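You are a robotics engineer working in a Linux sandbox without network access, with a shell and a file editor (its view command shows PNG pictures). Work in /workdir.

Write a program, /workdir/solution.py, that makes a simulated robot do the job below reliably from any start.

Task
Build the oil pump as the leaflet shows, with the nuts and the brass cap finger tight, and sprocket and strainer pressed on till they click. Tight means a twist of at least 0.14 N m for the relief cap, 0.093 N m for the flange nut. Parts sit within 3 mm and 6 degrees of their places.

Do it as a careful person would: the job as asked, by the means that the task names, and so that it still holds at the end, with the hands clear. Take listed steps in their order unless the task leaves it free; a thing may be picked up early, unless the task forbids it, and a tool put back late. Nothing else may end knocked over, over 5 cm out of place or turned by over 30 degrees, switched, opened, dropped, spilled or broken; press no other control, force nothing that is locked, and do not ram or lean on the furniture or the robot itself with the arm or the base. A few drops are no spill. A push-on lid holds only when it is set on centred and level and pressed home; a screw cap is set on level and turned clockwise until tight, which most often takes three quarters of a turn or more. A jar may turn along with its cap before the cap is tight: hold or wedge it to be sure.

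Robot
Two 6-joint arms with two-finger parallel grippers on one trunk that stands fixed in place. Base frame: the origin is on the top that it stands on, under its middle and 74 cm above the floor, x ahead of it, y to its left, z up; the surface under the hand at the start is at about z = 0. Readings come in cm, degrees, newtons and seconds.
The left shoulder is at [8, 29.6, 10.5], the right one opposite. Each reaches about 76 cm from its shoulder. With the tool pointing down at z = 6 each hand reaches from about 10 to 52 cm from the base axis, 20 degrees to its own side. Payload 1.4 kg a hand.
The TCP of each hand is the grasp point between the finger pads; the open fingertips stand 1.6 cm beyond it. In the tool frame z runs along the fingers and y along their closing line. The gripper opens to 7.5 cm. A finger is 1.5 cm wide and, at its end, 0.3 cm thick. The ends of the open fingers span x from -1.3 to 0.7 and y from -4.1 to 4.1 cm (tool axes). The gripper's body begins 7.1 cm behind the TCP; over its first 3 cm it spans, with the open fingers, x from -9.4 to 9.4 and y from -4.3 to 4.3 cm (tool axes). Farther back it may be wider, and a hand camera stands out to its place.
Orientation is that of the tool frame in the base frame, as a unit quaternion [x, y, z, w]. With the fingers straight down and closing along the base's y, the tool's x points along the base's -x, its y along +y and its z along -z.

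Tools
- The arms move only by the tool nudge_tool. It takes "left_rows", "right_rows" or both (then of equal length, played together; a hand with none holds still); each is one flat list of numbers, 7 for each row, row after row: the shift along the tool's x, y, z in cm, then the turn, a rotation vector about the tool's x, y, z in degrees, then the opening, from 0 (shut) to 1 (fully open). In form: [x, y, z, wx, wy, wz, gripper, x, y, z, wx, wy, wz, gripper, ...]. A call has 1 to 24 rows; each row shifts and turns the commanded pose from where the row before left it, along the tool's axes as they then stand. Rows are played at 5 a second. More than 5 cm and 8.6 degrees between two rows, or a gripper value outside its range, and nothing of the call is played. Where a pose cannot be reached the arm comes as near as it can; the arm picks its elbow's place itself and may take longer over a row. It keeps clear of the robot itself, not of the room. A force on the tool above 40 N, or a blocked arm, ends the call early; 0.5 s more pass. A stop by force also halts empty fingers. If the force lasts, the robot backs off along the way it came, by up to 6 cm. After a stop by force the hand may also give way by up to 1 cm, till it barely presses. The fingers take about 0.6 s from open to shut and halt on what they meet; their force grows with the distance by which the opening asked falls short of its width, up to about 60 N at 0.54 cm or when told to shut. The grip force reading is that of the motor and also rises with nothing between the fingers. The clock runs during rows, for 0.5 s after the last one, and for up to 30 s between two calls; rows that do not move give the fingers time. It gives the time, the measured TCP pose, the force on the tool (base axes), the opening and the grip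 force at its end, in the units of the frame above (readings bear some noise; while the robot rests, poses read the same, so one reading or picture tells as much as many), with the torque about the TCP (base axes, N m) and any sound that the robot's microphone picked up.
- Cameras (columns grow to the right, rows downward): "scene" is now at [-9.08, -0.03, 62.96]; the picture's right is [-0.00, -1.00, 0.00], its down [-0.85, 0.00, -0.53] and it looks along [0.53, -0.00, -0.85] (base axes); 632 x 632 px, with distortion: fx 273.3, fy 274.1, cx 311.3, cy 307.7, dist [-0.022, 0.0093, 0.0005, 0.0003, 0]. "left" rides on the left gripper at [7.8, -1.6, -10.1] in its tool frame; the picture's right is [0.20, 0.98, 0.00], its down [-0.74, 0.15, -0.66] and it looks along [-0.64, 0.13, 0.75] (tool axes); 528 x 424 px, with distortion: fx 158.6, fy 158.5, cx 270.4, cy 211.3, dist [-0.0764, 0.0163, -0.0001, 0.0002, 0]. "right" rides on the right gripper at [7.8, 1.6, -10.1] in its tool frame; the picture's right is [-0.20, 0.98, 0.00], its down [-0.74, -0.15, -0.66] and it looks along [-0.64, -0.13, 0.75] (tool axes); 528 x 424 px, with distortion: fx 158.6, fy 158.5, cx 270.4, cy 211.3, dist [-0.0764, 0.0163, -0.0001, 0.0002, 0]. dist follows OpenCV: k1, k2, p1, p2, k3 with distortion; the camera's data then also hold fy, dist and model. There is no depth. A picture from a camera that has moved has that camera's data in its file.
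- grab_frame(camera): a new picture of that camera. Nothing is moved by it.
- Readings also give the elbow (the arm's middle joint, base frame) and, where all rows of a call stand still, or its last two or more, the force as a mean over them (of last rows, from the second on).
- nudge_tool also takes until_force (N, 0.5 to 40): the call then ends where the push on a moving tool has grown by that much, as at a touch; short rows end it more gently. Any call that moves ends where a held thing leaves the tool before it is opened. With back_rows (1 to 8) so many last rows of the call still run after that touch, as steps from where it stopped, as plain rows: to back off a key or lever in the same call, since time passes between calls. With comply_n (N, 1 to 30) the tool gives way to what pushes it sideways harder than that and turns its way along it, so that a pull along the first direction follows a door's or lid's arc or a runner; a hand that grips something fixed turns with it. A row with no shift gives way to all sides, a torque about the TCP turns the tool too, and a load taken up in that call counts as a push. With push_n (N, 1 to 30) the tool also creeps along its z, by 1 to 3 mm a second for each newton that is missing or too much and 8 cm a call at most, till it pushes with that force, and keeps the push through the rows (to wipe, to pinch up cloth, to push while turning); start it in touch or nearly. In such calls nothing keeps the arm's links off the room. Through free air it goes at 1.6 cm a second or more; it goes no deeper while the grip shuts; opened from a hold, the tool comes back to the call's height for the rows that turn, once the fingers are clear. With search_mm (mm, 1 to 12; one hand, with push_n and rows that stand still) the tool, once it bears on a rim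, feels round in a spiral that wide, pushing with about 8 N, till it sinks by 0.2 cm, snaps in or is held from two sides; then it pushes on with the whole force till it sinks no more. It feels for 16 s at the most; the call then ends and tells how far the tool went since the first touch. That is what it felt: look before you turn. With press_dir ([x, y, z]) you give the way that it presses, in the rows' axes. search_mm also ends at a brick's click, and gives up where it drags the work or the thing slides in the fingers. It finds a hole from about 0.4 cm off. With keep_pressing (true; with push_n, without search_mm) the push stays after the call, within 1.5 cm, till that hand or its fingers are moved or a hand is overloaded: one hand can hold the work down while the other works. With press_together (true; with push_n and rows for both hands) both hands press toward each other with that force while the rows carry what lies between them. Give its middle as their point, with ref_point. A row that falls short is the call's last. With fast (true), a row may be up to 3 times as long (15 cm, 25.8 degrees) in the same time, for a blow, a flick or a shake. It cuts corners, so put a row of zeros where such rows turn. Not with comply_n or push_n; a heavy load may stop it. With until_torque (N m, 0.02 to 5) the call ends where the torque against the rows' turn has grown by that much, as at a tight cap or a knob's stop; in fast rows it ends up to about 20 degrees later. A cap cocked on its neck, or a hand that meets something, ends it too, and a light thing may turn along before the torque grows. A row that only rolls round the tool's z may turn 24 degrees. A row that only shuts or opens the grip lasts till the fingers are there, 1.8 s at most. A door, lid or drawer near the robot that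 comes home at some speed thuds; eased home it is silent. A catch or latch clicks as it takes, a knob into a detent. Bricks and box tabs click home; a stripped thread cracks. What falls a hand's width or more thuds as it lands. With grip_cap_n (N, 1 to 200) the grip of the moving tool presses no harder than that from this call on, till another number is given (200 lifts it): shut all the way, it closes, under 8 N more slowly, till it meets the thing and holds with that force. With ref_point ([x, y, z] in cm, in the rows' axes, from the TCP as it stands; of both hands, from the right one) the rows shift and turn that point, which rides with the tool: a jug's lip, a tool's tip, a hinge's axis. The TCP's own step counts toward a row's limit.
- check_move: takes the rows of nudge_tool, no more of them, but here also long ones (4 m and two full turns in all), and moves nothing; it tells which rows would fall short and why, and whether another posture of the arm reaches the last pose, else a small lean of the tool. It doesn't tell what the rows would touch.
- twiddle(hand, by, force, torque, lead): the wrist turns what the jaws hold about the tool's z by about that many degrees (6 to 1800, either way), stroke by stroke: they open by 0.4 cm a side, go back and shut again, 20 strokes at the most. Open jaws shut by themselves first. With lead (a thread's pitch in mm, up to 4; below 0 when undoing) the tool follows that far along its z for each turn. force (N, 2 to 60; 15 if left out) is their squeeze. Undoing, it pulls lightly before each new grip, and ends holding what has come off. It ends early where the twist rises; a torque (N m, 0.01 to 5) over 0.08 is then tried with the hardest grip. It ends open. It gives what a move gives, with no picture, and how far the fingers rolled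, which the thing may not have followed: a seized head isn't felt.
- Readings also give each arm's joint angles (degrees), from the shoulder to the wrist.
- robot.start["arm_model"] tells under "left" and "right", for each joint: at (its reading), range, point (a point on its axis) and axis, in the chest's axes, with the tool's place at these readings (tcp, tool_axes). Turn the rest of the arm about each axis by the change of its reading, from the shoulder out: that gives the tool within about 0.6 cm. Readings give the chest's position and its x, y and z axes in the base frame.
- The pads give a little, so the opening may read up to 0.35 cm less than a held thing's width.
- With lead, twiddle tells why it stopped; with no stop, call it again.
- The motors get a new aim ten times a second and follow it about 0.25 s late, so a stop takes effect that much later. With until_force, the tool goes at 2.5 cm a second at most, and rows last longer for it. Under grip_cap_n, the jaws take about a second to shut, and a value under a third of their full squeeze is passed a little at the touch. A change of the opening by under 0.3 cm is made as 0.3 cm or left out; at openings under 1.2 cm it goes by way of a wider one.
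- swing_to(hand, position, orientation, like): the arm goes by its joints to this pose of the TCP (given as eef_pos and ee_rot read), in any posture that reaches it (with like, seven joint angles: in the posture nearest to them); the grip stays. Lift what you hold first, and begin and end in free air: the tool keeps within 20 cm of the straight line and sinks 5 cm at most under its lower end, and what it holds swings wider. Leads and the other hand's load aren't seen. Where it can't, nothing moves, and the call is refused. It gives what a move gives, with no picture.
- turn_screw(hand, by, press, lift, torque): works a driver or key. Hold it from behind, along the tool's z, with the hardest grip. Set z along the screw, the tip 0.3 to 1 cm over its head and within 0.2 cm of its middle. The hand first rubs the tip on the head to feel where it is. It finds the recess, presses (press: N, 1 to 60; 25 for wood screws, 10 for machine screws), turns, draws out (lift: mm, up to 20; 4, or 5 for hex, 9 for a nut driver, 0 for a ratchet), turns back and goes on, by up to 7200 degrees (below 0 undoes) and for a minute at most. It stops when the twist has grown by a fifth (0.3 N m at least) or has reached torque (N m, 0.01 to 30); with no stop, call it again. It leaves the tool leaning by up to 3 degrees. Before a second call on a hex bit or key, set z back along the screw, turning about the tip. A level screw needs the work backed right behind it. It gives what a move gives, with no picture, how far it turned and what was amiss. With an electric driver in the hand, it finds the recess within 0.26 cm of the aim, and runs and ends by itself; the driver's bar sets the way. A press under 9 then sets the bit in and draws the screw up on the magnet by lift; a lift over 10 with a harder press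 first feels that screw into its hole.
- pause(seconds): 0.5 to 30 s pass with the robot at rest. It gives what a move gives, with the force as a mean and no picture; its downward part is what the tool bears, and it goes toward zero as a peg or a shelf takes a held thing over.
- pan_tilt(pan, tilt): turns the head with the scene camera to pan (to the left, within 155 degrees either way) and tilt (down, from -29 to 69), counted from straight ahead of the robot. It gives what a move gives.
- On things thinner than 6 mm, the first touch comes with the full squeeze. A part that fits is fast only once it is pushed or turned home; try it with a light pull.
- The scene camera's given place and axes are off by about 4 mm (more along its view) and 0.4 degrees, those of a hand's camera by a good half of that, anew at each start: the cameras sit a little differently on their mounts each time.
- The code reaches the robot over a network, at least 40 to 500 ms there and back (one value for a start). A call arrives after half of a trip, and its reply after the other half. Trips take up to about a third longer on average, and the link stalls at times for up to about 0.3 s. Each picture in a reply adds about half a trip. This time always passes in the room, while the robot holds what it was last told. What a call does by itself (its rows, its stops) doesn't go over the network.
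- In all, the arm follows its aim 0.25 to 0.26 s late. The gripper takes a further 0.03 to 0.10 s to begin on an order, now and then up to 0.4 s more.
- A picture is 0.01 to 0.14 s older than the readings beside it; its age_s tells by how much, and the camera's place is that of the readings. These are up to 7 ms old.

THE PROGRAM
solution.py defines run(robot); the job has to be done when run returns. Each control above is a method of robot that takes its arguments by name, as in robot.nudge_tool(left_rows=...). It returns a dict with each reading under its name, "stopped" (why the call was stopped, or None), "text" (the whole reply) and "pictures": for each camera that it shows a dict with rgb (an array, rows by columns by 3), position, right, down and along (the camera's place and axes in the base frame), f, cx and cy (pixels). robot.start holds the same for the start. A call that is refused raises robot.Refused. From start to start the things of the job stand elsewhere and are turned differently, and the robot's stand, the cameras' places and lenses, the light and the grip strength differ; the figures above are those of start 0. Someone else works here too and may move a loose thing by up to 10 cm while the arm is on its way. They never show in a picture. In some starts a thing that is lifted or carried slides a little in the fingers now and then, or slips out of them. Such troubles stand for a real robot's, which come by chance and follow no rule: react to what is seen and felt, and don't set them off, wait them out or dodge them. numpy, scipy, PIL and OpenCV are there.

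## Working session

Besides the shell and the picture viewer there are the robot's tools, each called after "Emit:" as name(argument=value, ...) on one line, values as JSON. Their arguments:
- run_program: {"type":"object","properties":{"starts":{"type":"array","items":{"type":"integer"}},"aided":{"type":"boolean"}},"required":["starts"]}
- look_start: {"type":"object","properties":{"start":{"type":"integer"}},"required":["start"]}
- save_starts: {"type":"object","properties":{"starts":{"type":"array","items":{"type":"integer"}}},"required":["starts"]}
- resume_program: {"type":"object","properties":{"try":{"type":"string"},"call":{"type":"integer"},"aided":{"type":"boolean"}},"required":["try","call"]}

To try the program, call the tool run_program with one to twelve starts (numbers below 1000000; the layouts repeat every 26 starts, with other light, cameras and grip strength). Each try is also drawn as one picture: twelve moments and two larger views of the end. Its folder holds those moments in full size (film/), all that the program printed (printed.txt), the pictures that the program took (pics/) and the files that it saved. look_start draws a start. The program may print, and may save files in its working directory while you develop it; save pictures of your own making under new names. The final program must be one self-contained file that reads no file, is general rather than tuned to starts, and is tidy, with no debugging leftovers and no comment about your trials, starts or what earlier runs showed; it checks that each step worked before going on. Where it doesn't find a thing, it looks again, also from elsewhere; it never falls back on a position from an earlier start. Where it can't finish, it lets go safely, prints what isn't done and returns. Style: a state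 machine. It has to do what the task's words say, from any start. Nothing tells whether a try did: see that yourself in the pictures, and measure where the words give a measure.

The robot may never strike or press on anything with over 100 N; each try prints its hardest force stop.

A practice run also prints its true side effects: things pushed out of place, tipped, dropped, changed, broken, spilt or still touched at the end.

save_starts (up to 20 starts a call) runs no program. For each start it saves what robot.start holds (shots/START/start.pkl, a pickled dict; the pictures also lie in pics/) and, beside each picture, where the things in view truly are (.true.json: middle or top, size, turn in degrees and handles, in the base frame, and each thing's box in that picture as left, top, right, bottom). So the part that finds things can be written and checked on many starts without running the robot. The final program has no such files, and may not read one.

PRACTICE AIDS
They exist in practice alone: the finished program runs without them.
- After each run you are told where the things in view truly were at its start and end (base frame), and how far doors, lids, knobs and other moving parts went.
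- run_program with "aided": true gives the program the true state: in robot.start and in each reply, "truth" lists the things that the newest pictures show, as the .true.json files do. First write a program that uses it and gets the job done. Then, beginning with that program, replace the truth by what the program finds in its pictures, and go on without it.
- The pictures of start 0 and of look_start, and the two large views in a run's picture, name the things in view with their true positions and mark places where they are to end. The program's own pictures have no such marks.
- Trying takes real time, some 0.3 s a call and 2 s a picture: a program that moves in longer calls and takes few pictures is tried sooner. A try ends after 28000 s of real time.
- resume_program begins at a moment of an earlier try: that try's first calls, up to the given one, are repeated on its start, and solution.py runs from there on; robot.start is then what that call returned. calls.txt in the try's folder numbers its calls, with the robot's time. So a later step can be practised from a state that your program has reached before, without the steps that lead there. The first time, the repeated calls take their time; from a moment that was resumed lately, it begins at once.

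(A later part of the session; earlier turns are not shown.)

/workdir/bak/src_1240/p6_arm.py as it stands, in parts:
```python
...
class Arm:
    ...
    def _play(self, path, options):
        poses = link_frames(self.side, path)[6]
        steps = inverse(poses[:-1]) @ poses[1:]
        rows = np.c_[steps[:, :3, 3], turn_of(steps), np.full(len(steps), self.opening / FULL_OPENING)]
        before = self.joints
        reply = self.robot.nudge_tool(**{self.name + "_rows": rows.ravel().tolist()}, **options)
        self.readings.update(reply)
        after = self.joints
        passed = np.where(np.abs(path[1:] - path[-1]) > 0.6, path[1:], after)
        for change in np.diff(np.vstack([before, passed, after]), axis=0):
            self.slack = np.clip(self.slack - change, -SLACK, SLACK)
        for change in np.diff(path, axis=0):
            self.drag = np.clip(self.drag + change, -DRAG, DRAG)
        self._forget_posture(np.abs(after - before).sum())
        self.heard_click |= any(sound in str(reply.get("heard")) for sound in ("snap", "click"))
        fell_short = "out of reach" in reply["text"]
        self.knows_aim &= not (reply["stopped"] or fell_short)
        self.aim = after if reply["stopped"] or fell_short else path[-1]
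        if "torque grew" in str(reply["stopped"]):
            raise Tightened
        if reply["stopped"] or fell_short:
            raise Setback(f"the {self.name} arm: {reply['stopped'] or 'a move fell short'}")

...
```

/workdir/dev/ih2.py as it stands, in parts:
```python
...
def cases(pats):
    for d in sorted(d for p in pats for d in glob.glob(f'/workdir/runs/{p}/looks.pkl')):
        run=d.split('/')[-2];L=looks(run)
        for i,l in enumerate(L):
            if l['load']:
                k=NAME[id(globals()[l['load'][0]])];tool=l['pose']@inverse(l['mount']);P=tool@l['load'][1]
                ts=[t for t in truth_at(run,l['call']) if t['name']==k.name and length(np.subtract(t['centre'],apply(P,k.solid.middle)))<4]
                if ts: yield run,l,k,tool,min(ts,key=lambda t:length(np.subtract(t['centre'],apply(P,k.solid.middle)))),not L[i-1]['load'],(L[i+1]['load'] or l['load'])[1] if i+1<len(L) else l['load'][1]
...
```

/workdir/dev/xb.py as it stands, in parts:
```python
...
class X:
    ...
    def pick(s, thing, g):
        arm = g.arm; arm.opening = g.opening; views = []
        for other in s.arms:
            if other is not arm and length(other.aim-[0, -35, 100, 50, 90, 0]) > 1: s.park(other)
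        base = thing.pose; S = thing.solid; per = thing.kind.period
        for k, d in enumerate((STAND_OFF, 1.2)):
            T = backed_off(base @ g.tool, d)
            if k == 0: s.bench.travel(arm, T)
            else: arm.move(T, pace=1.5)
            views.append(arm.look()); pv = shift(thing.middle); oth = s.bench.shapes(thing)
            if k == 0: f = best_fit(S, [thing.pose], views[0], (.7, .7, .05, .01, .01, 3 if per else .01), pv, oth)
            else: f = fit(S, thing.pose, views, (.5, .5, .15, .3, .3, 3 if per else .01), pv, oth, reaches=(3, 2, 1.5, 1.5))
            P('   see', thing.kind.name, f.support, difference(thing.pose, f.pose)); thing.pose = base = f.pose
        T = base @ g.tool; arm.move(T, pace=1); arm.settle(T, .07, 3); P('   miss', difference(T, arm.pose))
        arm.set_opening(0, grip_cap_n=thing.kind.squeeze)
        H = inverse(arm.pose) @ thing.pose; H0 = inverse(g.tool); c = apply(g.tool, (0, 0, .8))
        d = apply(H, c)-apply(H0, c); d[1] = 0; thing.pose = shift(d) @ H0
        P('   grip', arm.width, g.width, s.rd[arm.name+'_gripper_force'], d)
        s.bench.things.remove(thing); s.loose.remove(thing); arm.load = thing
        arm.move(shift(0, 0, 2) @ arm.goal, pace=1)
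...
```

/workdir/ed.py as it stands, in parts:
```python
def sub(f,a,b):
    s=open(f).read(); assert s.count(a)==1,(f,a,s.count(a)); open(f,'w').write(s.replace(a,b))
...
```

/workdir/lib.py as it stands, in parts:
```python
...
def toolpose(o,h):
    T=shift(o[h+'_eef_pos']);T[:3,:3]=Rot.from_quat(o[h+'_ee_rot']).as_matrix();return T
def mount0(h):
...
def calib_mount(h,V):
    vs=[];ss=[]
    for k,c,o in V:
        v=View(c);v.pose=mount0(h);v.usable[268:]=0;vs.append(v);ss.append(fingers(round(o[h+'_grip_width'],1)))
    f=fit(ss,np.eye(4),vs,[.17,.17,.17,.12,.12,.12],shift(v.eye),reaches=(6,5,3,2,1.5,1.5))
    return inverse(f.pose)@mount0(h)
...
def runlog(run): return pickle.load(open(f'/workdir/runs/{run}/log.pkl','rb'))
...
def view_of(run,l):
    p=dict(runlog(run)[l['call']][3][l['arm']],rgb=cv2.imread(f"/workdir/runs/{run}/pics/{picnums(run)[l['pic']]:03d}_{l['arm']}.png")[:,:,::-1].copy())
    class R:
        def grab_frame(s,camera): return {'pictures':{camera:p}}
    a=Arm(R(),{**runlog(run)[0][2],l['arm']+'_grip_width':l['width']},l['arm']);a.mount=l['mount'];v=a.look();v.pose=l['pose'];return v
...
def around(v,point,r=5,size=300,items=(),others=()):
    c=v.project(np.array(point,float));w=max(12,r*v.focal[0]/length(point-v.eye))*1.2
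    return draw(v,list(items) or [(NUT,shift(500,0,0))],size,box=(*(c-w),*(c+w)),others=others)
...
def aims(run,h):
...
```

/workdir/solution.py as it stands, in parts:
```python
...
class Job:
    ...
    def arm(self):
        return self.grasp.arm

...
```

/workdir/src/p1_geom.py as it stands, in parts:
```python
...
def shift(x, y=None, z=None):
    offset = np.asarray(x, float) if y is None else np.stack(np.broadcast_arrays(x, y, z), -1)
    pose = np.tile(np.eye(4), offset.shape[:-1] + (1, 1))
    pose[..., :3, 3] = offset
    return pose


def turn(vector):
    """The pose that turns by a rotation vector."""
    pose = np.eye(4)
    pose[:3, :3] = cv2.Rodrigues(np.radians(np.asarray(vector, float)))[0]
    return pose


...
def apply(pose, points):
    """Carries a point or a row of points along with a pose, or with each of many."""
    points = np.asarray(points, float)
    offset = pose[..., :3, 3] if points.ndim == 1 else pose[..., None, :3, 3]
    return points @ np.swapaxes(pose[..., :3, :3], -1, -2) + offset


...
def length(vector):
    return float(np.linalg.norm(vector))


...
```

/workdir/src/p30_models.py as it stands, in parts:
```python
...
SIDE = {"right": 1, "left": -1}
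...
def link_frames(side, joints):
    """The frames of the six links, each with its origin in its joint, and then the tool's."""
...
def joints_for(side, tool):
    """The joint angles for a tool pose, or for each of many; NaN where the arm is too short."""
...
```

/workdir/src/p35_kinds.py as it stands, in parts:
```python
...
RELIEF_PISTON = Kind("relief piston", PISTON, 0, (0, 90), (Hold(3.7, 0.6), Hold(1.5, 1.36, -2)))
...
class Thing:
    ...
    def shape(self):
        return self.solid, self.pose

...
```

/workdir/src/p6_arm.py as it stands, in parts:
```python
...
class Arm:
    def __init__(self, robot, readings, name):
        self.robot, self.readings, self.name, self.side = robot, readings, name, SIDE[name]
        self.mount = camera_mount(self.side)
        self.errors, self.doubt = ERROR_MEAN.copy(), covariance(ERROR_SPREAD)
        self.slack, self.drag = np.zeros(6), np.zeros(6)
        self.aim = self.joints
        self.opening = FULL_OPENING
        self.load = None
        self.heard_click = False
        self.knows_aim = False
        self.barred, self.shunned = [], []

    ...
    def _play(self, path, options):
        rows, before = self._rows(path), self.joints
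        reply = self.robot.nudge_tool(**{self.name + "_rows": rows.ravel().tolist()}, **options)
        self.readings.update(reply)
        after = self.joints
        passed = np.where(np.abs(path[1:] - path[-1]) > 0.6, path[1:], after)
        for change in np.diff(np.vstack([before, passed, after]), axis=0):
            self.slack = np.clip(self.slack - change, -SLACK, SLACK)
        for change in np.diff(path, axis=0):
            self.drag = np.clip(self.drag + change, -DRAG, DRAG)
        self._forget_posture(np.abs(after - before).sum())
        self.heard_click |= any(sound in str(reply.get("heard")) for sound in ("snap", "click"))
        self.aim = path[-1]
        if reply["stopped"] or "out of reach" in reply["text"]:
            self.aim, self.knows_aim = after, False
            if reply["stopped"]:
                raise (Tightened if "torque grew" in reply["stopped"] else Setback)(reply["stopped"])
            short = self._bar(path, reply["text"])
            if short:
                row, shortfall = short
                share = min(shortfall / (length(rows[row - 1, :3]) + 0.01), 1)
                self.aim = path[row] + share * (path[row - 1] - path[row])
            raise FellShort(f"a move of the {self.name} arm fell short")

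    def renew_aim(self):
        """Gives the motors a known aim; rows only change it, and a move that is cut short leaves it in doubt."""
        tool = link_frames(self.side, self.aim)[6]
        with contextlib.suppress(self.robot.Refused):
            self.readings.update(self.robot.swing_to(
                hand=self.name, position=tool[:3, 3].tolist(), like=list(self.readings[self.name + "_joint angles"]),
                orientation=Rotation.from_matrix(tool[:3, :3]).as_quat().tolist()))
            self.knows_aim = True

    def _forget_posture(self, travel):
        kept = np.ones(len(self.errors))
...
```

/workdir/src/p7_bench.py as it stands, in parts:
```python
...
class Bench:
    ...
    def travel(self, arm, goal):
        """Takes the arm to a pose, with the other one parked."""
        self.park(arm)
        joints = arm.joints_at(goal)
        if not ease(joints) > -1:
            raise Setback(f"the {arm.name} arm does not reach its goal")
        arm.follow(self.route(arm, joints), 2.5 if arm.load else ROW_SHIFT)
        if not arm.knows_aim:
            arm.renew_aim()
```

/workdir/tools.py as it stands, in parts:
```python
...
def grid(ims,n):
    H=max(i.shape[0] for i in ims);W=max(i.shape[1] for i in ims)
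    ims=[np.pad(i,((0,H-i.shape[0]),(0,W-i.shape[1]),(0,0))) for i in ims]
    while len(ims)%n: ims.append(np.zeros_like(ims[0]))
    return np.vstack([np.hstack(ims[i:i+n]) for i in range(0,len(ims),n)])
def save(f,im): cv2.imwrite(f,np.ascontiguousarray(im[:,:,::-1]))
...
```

```bash
cd /workdir && python3 - <<'E'
from lib import *
A=aims('026_start78','left');L=runlog('026_start78')
for i in range(992,1010):
    if i in A:
        a,q,n=A[i];Ta,Tq=link_frames(-1,a)[6],link_frames(-1,q)[6]
        print(i,n,(Tq-Ta)[:3,3].round(2),(q-a).round(2),Tq[:3,3].round(2),L[i][2]['left_contact_force'])
E
W=190 ./tr 026_start89 632 815 'bear ' | head -90
```

```text
992 2 [-0.67  0.04 -0.02] [ 0.57 -0.83  1.28  0.13  0.28  0.07] [42.27 -9.42  9.95] [3.3, -2.7, -0.5]
993 1 [-0.98 -0.36  0.16] [ 0.99 -0.71  0.71  0.44  0.07  0.49] [42.89 -9.64 10.17] [4.5, -5.6, 2.3]
994 1 [-0.95 -0.41  0.04] [ 0.97 -0.45  0.51  0.48 -0.07  0.47] [42.98 -9.29  9.68] [-4.3, 5.1, -2.0]
995 1 [-0.95 -0.21 -0.67] [0.86 0.27 0.5  0.84 0.02 0.44] [42.99 -9.29  9.79] [2.4, -3.0, -0.4]
996 1 [-0.93 -0.29 -0.64] [ 0.78  0.4   0.24  0.87 -0.32  0.52] [42.99 -9.3   9.78] [-0.8, -1.6, -0.6]
997 1 [-0.91 -0.16 -0.63] [ 0.77  0.07  0.78  0.64 -0.05  0.42] [43.03 -9.31 10.1 ] [-1.4, 0.9, -1.8]
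999 1 [-0.85 -0.11 -0.01] [ 0.71 -0.85  1.28  0.19  0.01  0.34] [42.81 -9.38 10.07] [0.7, -0.5, -1.1]
1000 1 [-0.87 -0.13 -0.04] [ 0.67 -0.81  1.25  0.22 -0.14  0.57] [42.89 -9.4   9.95] [-2.9, 2.0, -0.3]
1001 1 [-0.74 -0.1   0.09] [ 0.64 -0.36  0.14  0.99  0.17  0.54] [42.95 -9.57 10.13] [-1.6, 2.4, -1.6]
1002 1 [-0.81 -0.26 -0.49] [0.81 0.26 0.24 0.74 0.09 0.37] [42.97 -9.32  9.68] [1.5, -1.9, 0.4]
1003 1 [-0.96 -0.14 -0.74] [0.83 0.02 1.1  0.47 0.04 0.26] [42.88 -9.19  9.83] [-0.4, 1.1, -1.6]
1005 7 [-0.61 -0.38  0.55] [ 0.76 -1.28  1.16 -0.58  0.06  0.42] [41.2  -8.45  7.69] [1.2, -1.9, 0.6]
1006 5 [ 0.76 -1.12  2.02] [ 0.41 -1.9  -0.22 -2.69  0.63  0.11] [41.02 -8.56  7.35] [2.3, -1.7, 3.7]
1007 1 [ 0.92 -1.04  2.35] [ 0.13 -2.15 -0.46 -2.51  0.38  0.04] [40.99 -8.58  7.35] [2.9, -1.5, 6.0]
1008 3 [ 0.4  -0.42  1.04] [ 0.21 -0.93 -0.21 -1.06  0.72 -0.01] [41.01 -8.6   7.43] [3.3, -0.8, 3.5]
633 bearings False [.76] [0,0,0,0,0,0]
633 inspect [20,18] left [(spring,[24.18,16.21,1.3],0,.7),(piston,[20.07,17.58,2.1],0,.39)]
633 grasp left lean 0 w .6 2.4 merit 1.24 q [43,-6,128,58,90,-6] [-9,-8,124,64,91,2] to [24.25,32.59,2.6]
633 == TAKE piston
641 took [.4,.32,.4,.4,.38] .47 slip [-.01,0,-.03]
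641 == SET_IN piston
643 inhand [.27,.4,.36] .47 [.47,-.03,.59,.37,.95,-.03]
648 inhand [.16,.36,.35,.27,.32,.24,.31,.26,.26,.28,.28] .47 [-.01,-0,0,.02,-.09,-0]
657 lowered [0,-0,.23] -> [.02,.02,-.73,.04,-.29,-.05] [2.1,.4,9.6,-.03]
658 inhand [.48,.48,.49] .47 [.05,-.01,.01,.04,.36,-.01]
658 height 4.89 4.83 (T,[24.7,33,7.7],-62,2)
668 inhand [.5,.51,.51] .47 [.01,0,-0,-.01,.09,0]
668 height 4.9 4.89 (T,[24.7,33,7.7],-62,2)
670 inhand [.18,.39,.39] .47 [.31,-.01,.34,.13,.7,-.02]
678 lowered [-.01,.03,.29] -> [-.03,.08,-1.06,.04,-.46,.11] [2.5,.9,11.1,.02]
679 inhand [.44,.45,.5] .47 [-.06,-.03,0,.14,-.27,-.04]
679 height 4.54 4.51 (T,[25,33.2,7.7],-62,3)
689 inhand [.49,.52,.52] .47 [-.02,-.01,0,.03,-.05,-.01]
689 height 4.53 4.53 (T,[25,33.2,7.7],-62,3)
692 inhand [.3,.39,.39] .47 [.12,-.03,.36,.3,.39,-.04]
700 lowered [-.01,.03,.26] -> [.02,-.04,-1.46,.17,-.99,-.02] [-.9,-.4,10.8,-.03]
701 inhand [.43,.42,.42] .47 [.02,.01,0,-.04,.1,.01]
701 height 4.16 4.11 (T,[24.9,33.1,7.7],-63,3)
711 inhand [.37,.37,.37] .47 [.01,0,0,-.04,.09,.01]
711 height 4.16 4.16 (T,[24.9,33.1,7.7],-63,3)
716 inhand [.09,.39,.4] .47 [.38,-.02,.46,.34,.63,-.06]
728 lowered [0,-.03,.34] -> [-.01,-.03,-2.74,.04,-.67,.26] [1.7,.1,10.9,.01]
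729 inhand [.28,.31,.3,.4,.41,.31,.33,.13,.15,.15,.15] .47 [-.02,-0,-0,.01,-.03,-.01]
729 height 2.9 2.84 (T,[25.6,33.4,6.9],-61,4)
739 inhand [.29,.29,.28,.35,.35,.29,.29,.12,.14,.15,.14] .47 [-0,0,-0,-.01,.04,0]
739 height 2.89 2.86 (T,[25.5,33.3,6.9],-61,4)
746 inhand [.15,.19,.27,.22,.22,.19,.13,.16,.2,.19,.19] .47 [.01,-.01,.01,.07,-.05,-.02]
756 lowered [.02,-.01,.36] -> [-.03,-.06,-1.94,.04,-.71,-.14] [1.6,.4,12.6,0]
757 inhand [.23,.27,.37,.3,.33,.35,.39,.12,.12,.12,.12] .47 [.01,-.01,.01,.01,.01,-.01]
757 height 3.68 3.62 (T,[25,33.2,7.7],-63,4)
767 inhand [.23,.23,.33,.31,.32,.33,.34,.13,.13,.14,.14] .47 [-.02,-0,-0,.01,-.04,-.01]
767 height 3.68 3.66 (T,[25,33.2,7.7],-63,4)
771 inhand [.16,.29,.28,.18,.18,.17,.17,.24,.24,.24,.23] .47 [.02,0,0,-.01,.08,0]
781 lowered [-.01,-.02,.31] -> [.02,-.02,-2.76,0,-.11,.01] [1.8,.7,12.9,-.03]
782 inhand [.24,.24,.25,.44,.44,.31,.3,.14,.17,.15,.17] .47 [.02,0,0,-.02,.12,.01]
782 height 2.86 2.8 (T,[25.8,33.4,6.9],-63,3)
792 inhand [.29,.27,.3,.38,.36,.34,.41,.25,.26,.2,.2] .47 [.04,-0,.01,-0,.09,-0]
792 height 2.78 2.77 (T,[25.9,33.4,6.9],-63,2)
792 == LET_GO piston
795 == CHECK piston
796 seated [.15,.12,.14,.14] None (T,[25.9,33.5,6.9],-63,0)
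798 seated [.21,.21,.19,.19] None (T,[25.9,33.5,6.9],-63,0)
800 seated [.13,.13,.14,.14] None (T,[25.9,33.5,6.9],-63,0)
802 seated [.07,.07,.09,.09] None (T,[25.9,33.5,6.9],-63,0)
811 inspect [-9,-11] None []
```

```bash
cd /workdir && cat > dev/drift.py <<'E'
import sys; sys.path.insert(0,'/workdir')
from lib import *
def aims2(run,h):
    L=runlog(run);side=SIDE[h];J=lambda o:Arm(None,o,h).joints;T=link_frames(side,J(L[0][2]))[6];out=[]
    for i,(n,k,o,p) in enumerate(L):
        if n=='swing_to' and k['hand']==h and 'text' in o:
            T=shift(k['position']);T[:3,:3]=Rotation.from_quat(k['orientation']).as_matrix();out.append((i,'swing',None))
        if n=='nudge_tool' and h+'_rows' in k and 'text' in o:
            for r in np.reshape(k[h+'_rows'],(-1,7)): T=T@shift(r[:3])@turn(r[3:6])
            if o['stopped'] or 'out of reach' in o['text']: T=link_frames(side,J(o))[6];out.append((i,'stop',None))
            else: out.append((i,J(o)-joints_for(side,T),J(o)))
    return out
if __name__=='__main__':
  for run in sorted(glob.glob('runs/'+sys.argv[1])):
    run=run[5:]
    for h in SIDE:
        A=[a for a in aims2(run,h) if a[2] is not None];D=np.array([a[1] for a in A]);n=max(len(D)//12,8)
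        print(run,h,' '.join(f'{A[i][0]}:{np.median(D[i:i+n,0]):.1f}/{np.median(D[i:i+n,5]):.1f}' for i in range(0,len(D),n)))
E
python3 dev/drift.py '026*'
```

```text
026_start78 right 1:-0.2/-0.1 132:-0.3/-0.3 267:-0.3/-0.1 335:-0.3/-0.1 396:-0.2/-0.1 466:-0.1/0.0 527:-0.1/0.1 587:-0.1/0.1 692:-0.1/0.1 760:0.0/-0.1 1029:-0.1/0.0 1090:-0.0/-0.0 1203:-0.2/-0.4
026_start78 left 10:-0.1/0.0 155:0.0/-0.2 229:-0.0/-0.0 614:0.1/0.4 645:0.5/0.3 844:0.6/0.3 872:0.8/0.4 900:0.8/0.5 930:0.8/0.6 959:0.7/0.4 987:0.6/0.4 1120:0.6/0.6 1149:0.3/0.2
026_start81 right 1:-0.1/0.1 79:-0.0/-0.2 202:-0.0/-0.1 232:-0.1/-0.1 258:-0.2/0.0 382:-0.2/-0.0 407:-0.3/0.2 432:-0.2/0.2 457:-0.3/0.1 482:-0.0/-0.0 522:0.3/0.2 567:0.0/-0.0 601:0.0/0.0
026_start81 left 10:0.0/0.1 74:-0.1/0.0 105:-0.2/-0.1 120:0.0/0.2 136:-0.2/0.0 155:-0.1/0.0 170:0.0/0.0 268:-0.0/0.1 283:0.2/0.1 298:0.1/0.3 313:0.3/0.3 328:0.3/0.3 343:-0.0/-0.2
026_start83 right 1:-0.1/-0.1 93:-0.2/-0.2 733:-0.2/0.0 859:-0.5/0.4 888:-0.2/0.1 928:-0.4/0.3 958:-0.3/0.4 988:-0.4/0.4 1020:-0.3/0.4 1047:-0.4/0.5 1074:-0.2/0.3 1175:-0.1/-0.0 1208:0.0/-0.2
026_start83 left 10:-0.1/-0.0 181:-0.1/-0.0 245:0.0/0.1 311:0.1/0.1 381:0.1/0.1 445:0.0/-0.2 506:0.0/-0.1 573:-0.0/-0.1 633:-0.0/-0.0 692:0.0/-0.0 790:-0.0/-0.2 1105:-0.0/0.1 1172:0.0/0.0
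026_start84 right 1:-0.0/0.1 194:-0.1/-0.1 380:-0.1/-0.1 425:-0.1/-0.2 469:-0.1/-0.2 513:0.0/-0.1 566:-0.2/-0.1 611:-0.3/-0.2 655:0.0/0.1 710:0.0/0.1 765:0.1/0.2 811:-0.0/0.0 954:-0.1/0.1
026_start84 left 10:0.0/0.2 100:0.1/0.1 128:0.1/-0.0 160:0.2/0.0 240:0.2/0.2 268:0.2/0.0 295:0.2/0.0 321:0.1/-0.0 348:-0.0/-0.0 864:0.3/0.1 896:0.1/0.1 968:-0.2/-0.2 997:-0.0/0.2
026_start86 right 1:0.2/0.2 213:0.6/0.5 245:0.4/0.3 276:0.3/0.4 307:0.2/0.2 340:0.4/0.1 540:0.3/0.3 968:0.5/0.4 997:0.5/0.5 1026:0.4/0.3 1055:-0.0/-0.2 1162:0.0/-0.1 1192:-0.1/-0.0
026_start86 left 10:0.0/-0.0 119:-0.1/-0.1 198:-0.0/0.1 407:0.0/-0.0 465:0.1/0.0 574:-0.1/-0.1 631:-0.1/-0.1 696:0.1/0.0 756:0.0/-0.0 822:0.0/-0.1 889:-0.2/-0.1 1079:-0.0/-0.1 1144:0.1/-0.3
026_start87 right 1:-0.0/0.0 117:-0.0/-0.1 209:-0.1/-0.0 312:-0.1/0.2 365:0.0/0.2 426:-0.1/0.1 480:-0.1/0.1 583:0.1/0.1 637:0.0/-0.1 699:-0.2/-0.1 763:-0.3/-0.4 816:-0.1/0.0 951:-0.0/-0.1
026_start87 left 10:-0.2/-0.1 66:-0.0/-0.0 167:-0.1/-0.1 231:0.0/0.1 248:0.0/-0.1 263:0.3/0.0 540:0.4/0.0 556:0.2/0.1 572:0.1/-0.6 857:0.6/-0.1 873:0.4/-0.1 893:0.6/0.1 908:0.7/0.1
026_start88 right 1:-0.2/0.0 118:-0.2/-0.1 184:-0.2/-0.1 246:-0.3/-0.2 307:-0.4/-0.2 364:-0.1/-0.0 428:0.0/0.1 485:-0.1/0.0 550:-0.0/0.1 607:0.1/0.1 671:-0.1/-0.1 740:-0.2/-0.2 797:-0.1/-0.8
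026_start88 left 10:-0.2/-0.1 38:0.2/-0.0 812:-0.2/0.7 824:-0.3/0.4 835:-0.2/0.7 845:-0.0/0.2 857:-0.2/0.3 869:-0.2/0.4 879:-0.3/0.3 892:0.0/0.5 902:-0.0/0.8 913:0.0/0.5 923:0.1/0.0
026_start89 right 1:0.1/0.0 29:0.2/-0.4 909:0.4/-0.5
026_start89 left 10:-0.1/-0.0 151:-0.1/-0.0 248:0.2/0.2 334:-0.0/-0.1 431:-0.0/-0.1 528:-0.1/-0.2 622:-0.0/-0.1 720:0.0/-0.1 819:-0.0/-0.2 967:-0.0/-0.1 1057:-0.2/0.1 1162:0.0/-0.0 1260:-0.2/-0.0
026_start90 right 1:-0.1/0.0 656:-0.7/-0.2 677:-0.4/-0.1 794:-0.6/0.2 817:-0.4/0.2 842:-0.8/0.1 865:-0.5/0.3 890:-0.4/0.1 911:-0.6/0.2 932:-0.6/0.3 952:-0.4/0.2 1026:0.0/-0.0 1048:0.0/0.0
026_start90 left 10:-0.1/-0.1 119:-0.0/-0.1 189:-0.0/-0.1 256:-0.1/-0.4 317:-0.1/-0.0 386:-0.1/-0.1 447:-0.1/-0.1 508:-0.3/-0.2 568:-0.4/-0.3 628:-0.0/-0.1 739:-0.1/-0.2 995:0.1/0.0
026_start91 right 1:0.1/0.1 29:-0.0/-0.1 152:0.0/-0.2 306:0.1/0.0 318:0.0/0.1 329:0.1/0.1 343:-0.0/0.1 608:0.1/0.0 618:0.0/0.0
026_start91 left 10:0.0/-0.0 96:0.2/0.2 182:0.3/0.2 227:0.4/0.1 273:0.3/0.3 372:0.5/0.3 414:0.4/0.3 454:0.1/0.2 503:0.1/-0.0 544:-0.0/-0.2 585:0.0/0.0 667:-0.1/0.0 728:-0.4/-0.3
026_start93 right 1:-0.0/0.0 29:0.1/-0.1
026_start93 left 10:0.0/0.0 129:-0.0/-0.1 213:-0.0/-0.0 291:0.1/0.0 373:0.2/0.0 446:0.0/-0.1 528:-0.1/-0.2 611:0.1/0.1 693:0.1/0.1 774:0.1/0.1 858:0.1/0.1 938:-0.1/-0.1 1027:-0.0/-0.2
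026_start94 right 1:0.1/0.0 167:0.1/-0.0 225:0.1/-0.1 283:0.1/-0.0 337:0.0/-0.2 391:-0.0/0.0 452:-0.1/-0.1 505:-0.3/-0.2 566:-0.0/0.0 621:-0.1/-0.2 676:0.0/0.1 795:-0.1/-0.1 848:-0.2/-0.1
026_start94 left 10:-0.2/-0.1 58:0.2/0.3 98:-0.1/-0.1 115:0.1/0.0 681:0.1/-0.1 702:0.0/-0.2 719:0.0/-0.1 872:0.1/0.1 890:-0.0/0.0 910:0.0/-0.1 929:0.0/0.1 950:-0.2/0.1 968:-0.1/0.3
```

```bash
cd /workdir && python3 - <<'E'
from lib import *
R=[]
for run in sorted(glob.glob('runs/02[46]*')):
    L=runlog(run[5:])
    for i,(n,k,o,p) in enumerate(L):
        if n=='swing_to':
            h=k['hand']
            if 'refused' in o: print(run,i,o['refused'][:100]);continue
            R.append((o['t']-L[i-1][2]['t'],length(np.subtract(o[h+'_eef_pos'],L[i-1][2][h+'_eef_pos'])),k['position'][2],o[h+'_gripper_force'],o[h+'_grip_width']-L[i-1][2][h+'_grip_width']))
R=np.array(R);print(len(R));print(np.percentile(R,[0,10,50,90,100],axis=0).round(2));print(R[R[:,3]>5].round(2))
E
python3 - <<'E'
import sys; sys.path.insert(0,'/workdir/dev')
from drift import *
A=aims2('026_start78','left');L=runlog('026_start78')
print(' '.join(f"{i}:{len(L[i][1].get('left_rows',[]))//7}:{d if isinstance(d,str) else round(d[0],2)}" for i,d,q in A if 230<i<845))
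E
```

```text
170
[[ 0.7   0.01  9.11  0.    0.  ]
 [ 0.8   0.06 10.27  0.    0.  ]
 [ 0.9   0.18 12.01  0.1   0.  ]
 [ 1.    0.41 13.23  0.1   0.  ]
 [ 1.2   4.39 15.24  0.2   0.  ]]
[]
231:6:-0.09 233:12:-0.14 235:2:-0.25 237:2:-0.28 238:1:-0.45 239:1:-0.2 240:1:0.1 241:1:0.09 242:3:-0.03 243:15:-0.04 245:1:-0.14 246:1:-0.33 247:1:-0.14 248:1:0.1 249:1:0.12 250:1:0.2 251:1:0.1 252:1:0.14 253:1:0.13 254:1:-0.03 255:1:0.07 256:4:-0.1 257:12:-0.04 612:13:-0.15 614:6:-0.03 616:10:0.2 618:2:0.02 620:2:-0.19 621:1:-0.24 622:1:0.06 623:1:0.25 624:1:0.22 625:3:0.21 626:14:0.05 628:1:-0.04 629:1:-0.25 630:1:0.1 631:1:0.25 632:1:0.27 633:1:0.17 635:1:0.05 636:1:0.0 637:1:-0.02 638:1:0.0 639:1:-0.05 640:1:0.11 642:4:0.05 643:12:0.52 644:1:0.27 645:4:-0.03 646:3:0.02 647:1:0.03 648:1:0.1 649:4:0.3 650:15:0.33 819:13:0.36 821:6:0.53 823:7:0.7 825:2:0.87 827:2:0.85 828:1:0.67 829:1:0.38 830:1:0.42 831:1:0.48 832:3:0.5 833:12:0.36 835:1:0.5 836:1:0.85 837:1:0.79 838:1:1.03 839:1:0.8 840:1:0.48 842:1:0.52 843:1:0.67 844:1:0.58
```

```bash
cd /workdir && python3 - <<'E'
from ed import *
f='src/p6_arm.py'
sub(f,"        self.knows_aim = False\n","")
sub(f,"            self.aim, self.knows_aim = after, False\n","            self.aim = after\n")
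sub(f,"\n            self.knows_aim = True\n","\n")
sub(f,"rows only change it, and a move that is cut short leaves it in doubt.","rows only change it, and their errors add up.")
sub('src/p7_bench.py',"        if not arm.knows_aim:\n","        if not arm.load:\n")
E
cat dev/ih3.py; cat tmp/ih5.py; cat dev/ih.py; cat dev/ih2.py
```

```text
import os; os.environ['OMP_NUM_THREADS']=os.environ['OPENBLAS_NUM_THREADS']='1'
exec(open('/workdir/dev/ih2.py').read().split("if __name__")[0])
cv2.setNumThreads(1)
PAD=shift(pad_point(.25));CS=[];ok=False;n=0
for run,l,k,tool,t,first,new in cases(['019*','02*']):
    ch=straying(PAD,new@inverse(l['load'][1])@PAD)
    if first: ok=True;n=0
    n+=1
    good=t['tilt']<3.5 and tilt_of(tool@l['load'][1])<3.5 and (length(ch[:3])<.15 or abs(ch[4])>8.5)
    if ok and good and n<=3 and (n==1+l['call']%3 or abs(ch[4])>8.5 or k in(RELIEF_PISTON,RELIEF_SPRING)): CS.append((run,l,k,tool))
    ok&=abs(ch[4])<3
def one(i):
    run,l,k,tool=CS[i];v=view_of(run,l);rng=np.random.default_rng(i);pads=tool@PAD;others=shp(l['fixed']);solid=k.solid;spin=1. if k.period else .3
    ref=fit(solid,tool@l['load'][1],[v],(.1,.03,.07,.3,1,spin),pads,others,(3,2,1.5,1.5));out=[]
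    for mode in range(3):
        a=rng.uniform(0,2*np.pi);d=rng.uniform(.25,.8 if k.solid.radius>2.3 else .5)
        P=[np.eye(4),shift(d*np.cos(a),0,d*np.sin(a))@turn_y(rng.normal(0,3)),turn_y(rng.choice([-1,1])*rng.uniform(8,30))][mode]
        pose=pads@P@inverse(pads)@(ref.pose if mode else tool@l['load'][1])
        H=[fit(solid,pose,[v],(.1,.03,.07,.3,1,spin),pads,others,(3,2,1.5,1.5))];tags=[0]
        for tag,sw,doubt in ((1,0,(.3,.03,.3,.4,2,spin)),*((2,s,(.08,.03,.08,.4,5,spin)) for s in (-12,12,-26,26))):
            p=pads@turn_y(sw)@inverse(pads)@pose
            for st in search(solid,p,v,doubt,pads,others,1500,2): H.append(fit(solid,st,[v],doubt,pads,others,expected=p));tags.append(tag)
        rows=[]
        for tag,h in zip(tags,H):
            px=Outline(v,solid,h.pose,others).place(h.pose)[1]
            rows.append((tag,h.support,h.count,len(np.unique(np.round(px/1.5),axis=0)),*straying(pads,h.pose@inverse(pose)@pads),*straying(ref.pose,h.pose)))
        out.append((run,l['call'],k.name,mode,np.array(rows)))
    return out
if __name__=='__main__':
    from multiprocessing import Pool
    print(len(CS));pickle.dump(sum(Pool(2).map(one,range(len(CS))),[]),open('/workdir/tmp/ih3.pkl','wb'))
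exec(open('tmp/ih4.py').read().split('if __name__')[0])
D=[d for d in D if d[:2] not in(('024_start79',695),('024_start82',228))]
few={d[:2] for d in D if d[3]==0 and d[4][0,2]<25};D=[d for d in D if d[3]==0 or d[:2] not in few]
def mk(g1,g2,n0,ws,lo):
    def rule(r):
        s=r[:,1]-np.array([0,g1,g2])[r[:,0].astype(int)]-ws*np.abs(r[:,8])
        s[1:][(r[1:,2]<n0)]=-9;s[0]=max(s[0],lo)
        return s.argmax()
    return rule
res=[]
for p in itertools.product((.02,.05,.08),(.05,.08,.15,.25),(25,45),(0,.004,.008),(0,.3,.4)):
    R=ev(mk(*p))[...,0].sum(1);res.append((R@(20,2,.5),p,R))
for x in sorted(res,key=lambda x:x[0])[:10]: print(x)
for p in ((.05,.15,40,0,.35),(.05,.05,40,.006,.33),(.04,.04,40,.008,.3)): print(p);print(ev(mk(*p),True)[...,0])
g=[(d[4][d[4][:,0]==2,1].max()-d[4][0,1],d[:3],d[4][0,1:3].round(2)) for d in D if d[3]==0];print(sorted(g,key=lambda x:-x[0])[:12])
import sys,os; sys.path.insert(0,'/workdir')
from lib import *
ims=[];r=4
for x in sys.argv[1:]:
    if '_' in x: run=x;continue
    if x[0]=='r': r=float(x[1:]);continue
    l=look_at(run,int(x));v=view_of(run,l);tool=v.pose@inverse(l['mount']);L=looks(run);n=next((m for m in L if m['call']>l['call']),l)
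    ld=(n["load"] if n["load"] and l["load"] and not os.environ.get("PRIOR") else l["load"])
    items=[(globals()[ld[0]],tool@ld[1])] if ld else [s for s in shp(n['loose']+n['fixed']) if length(s[1][:3,3]-tool[:3,3])<12 and s[0] is not BODY]
    ims.append(around(v,apply(tool,(0,0,2 if ld else 3.5)),r,310,items,shp(l['fixed']) if ld else ()));cv2.putText(ims[-1],str(l['call']),(3,14),0,.5,(255,255,0))
save('/workdir/tmp/v.png',grid(ims,5))
import sys; sys.path.insert(0,'/workdir')
from lib import *
NAME={id(k.solid):k for k in KINDS}
def cases(pats):
    for d in sorted(d for p in pats for d in glob.glob(f'/workdir/runs/{p}/looks.pkl')):
        run=d.split('/')[-2];L=looks(run)
        for i,l in enumerate(L):
            if l['load']:
                k=NAME[id(globals()[l['load'][0]])];tool=l['pose']@inverse(l['mount']);P=tool@l['load'][1]
                ts=[t for t in truth_at(run,l['call']) if t['name']==k.name and length(np.subtract(t['centre'],apply(P,k.solid.middle)))<4]
                if ts: yield run,l,k,tool,min(ts,key=lambda t:length(np.subtract(t['centre'],apply(P,k.solid.middle)))),not L[i-1]['load'],(L[i+1]['load'] or l['load'])[1] if i+1<len(L) else l['load'][1]
if __name__=='__main__':
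    from collections import defaultdict
    R=defaultdict(list)
    for run,l,k,tool,t,first,new in cases(sys.argv[1:]):
        ch=straying(shift(pad_point(.25)),new@inverse(l['load'][1])@shift(pad_point(.25)))
        a,b=float(tilt_of(tool@l['load'][1])),float(tilt_of(tool@new))
        if first: R[k.name].append(abs(t['tilt']-a))
        if abs(ch[4])>4 or length(ch[:3])>.3 or (first and abs(t['tilt']-a)>4): print(run,l['call'],k.name,'F' if first else '',np.round(ch[[0,2,4]],2),'tilt before %.0f after %.0f true %d'%(a,b,t['tilt']))
    for k,v in R.items(): print(k,len(v),np.round(np.sort(v)[-6:]))
```

```bash
cd /workdir && PRIOR=1 python3 dev/ih.py r3 026_start89 643 648 658 670 692 && cp tmp/v.png tmp/v1.png && python3 - <<'E'
from lib import *
import sys; sys.path.insert(0,'/workdir/dev')
from ih2 import cases
ims=[]
for run,l,k,tool,t,first,new in cases(['024*','026*']):
    if first and k is RELIEF_PISTON:
        v=view_of(run,l);ims.append(around(v,apply(tool,(0,0,2)),3,310));cv2.putText(ims[-1],run[-2:],(3,14),0,.5,(255,255,0))
a=cv2.imread('tmp/v1.png')[:,:,::-1];g=grid(ims[-15:],5)
w=min(a.shape[1],g.shape[1]);save('tmp/v.png',np.vstack([a[:,:w],g[:,:w]]))
E
```

```text
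(no output)
```

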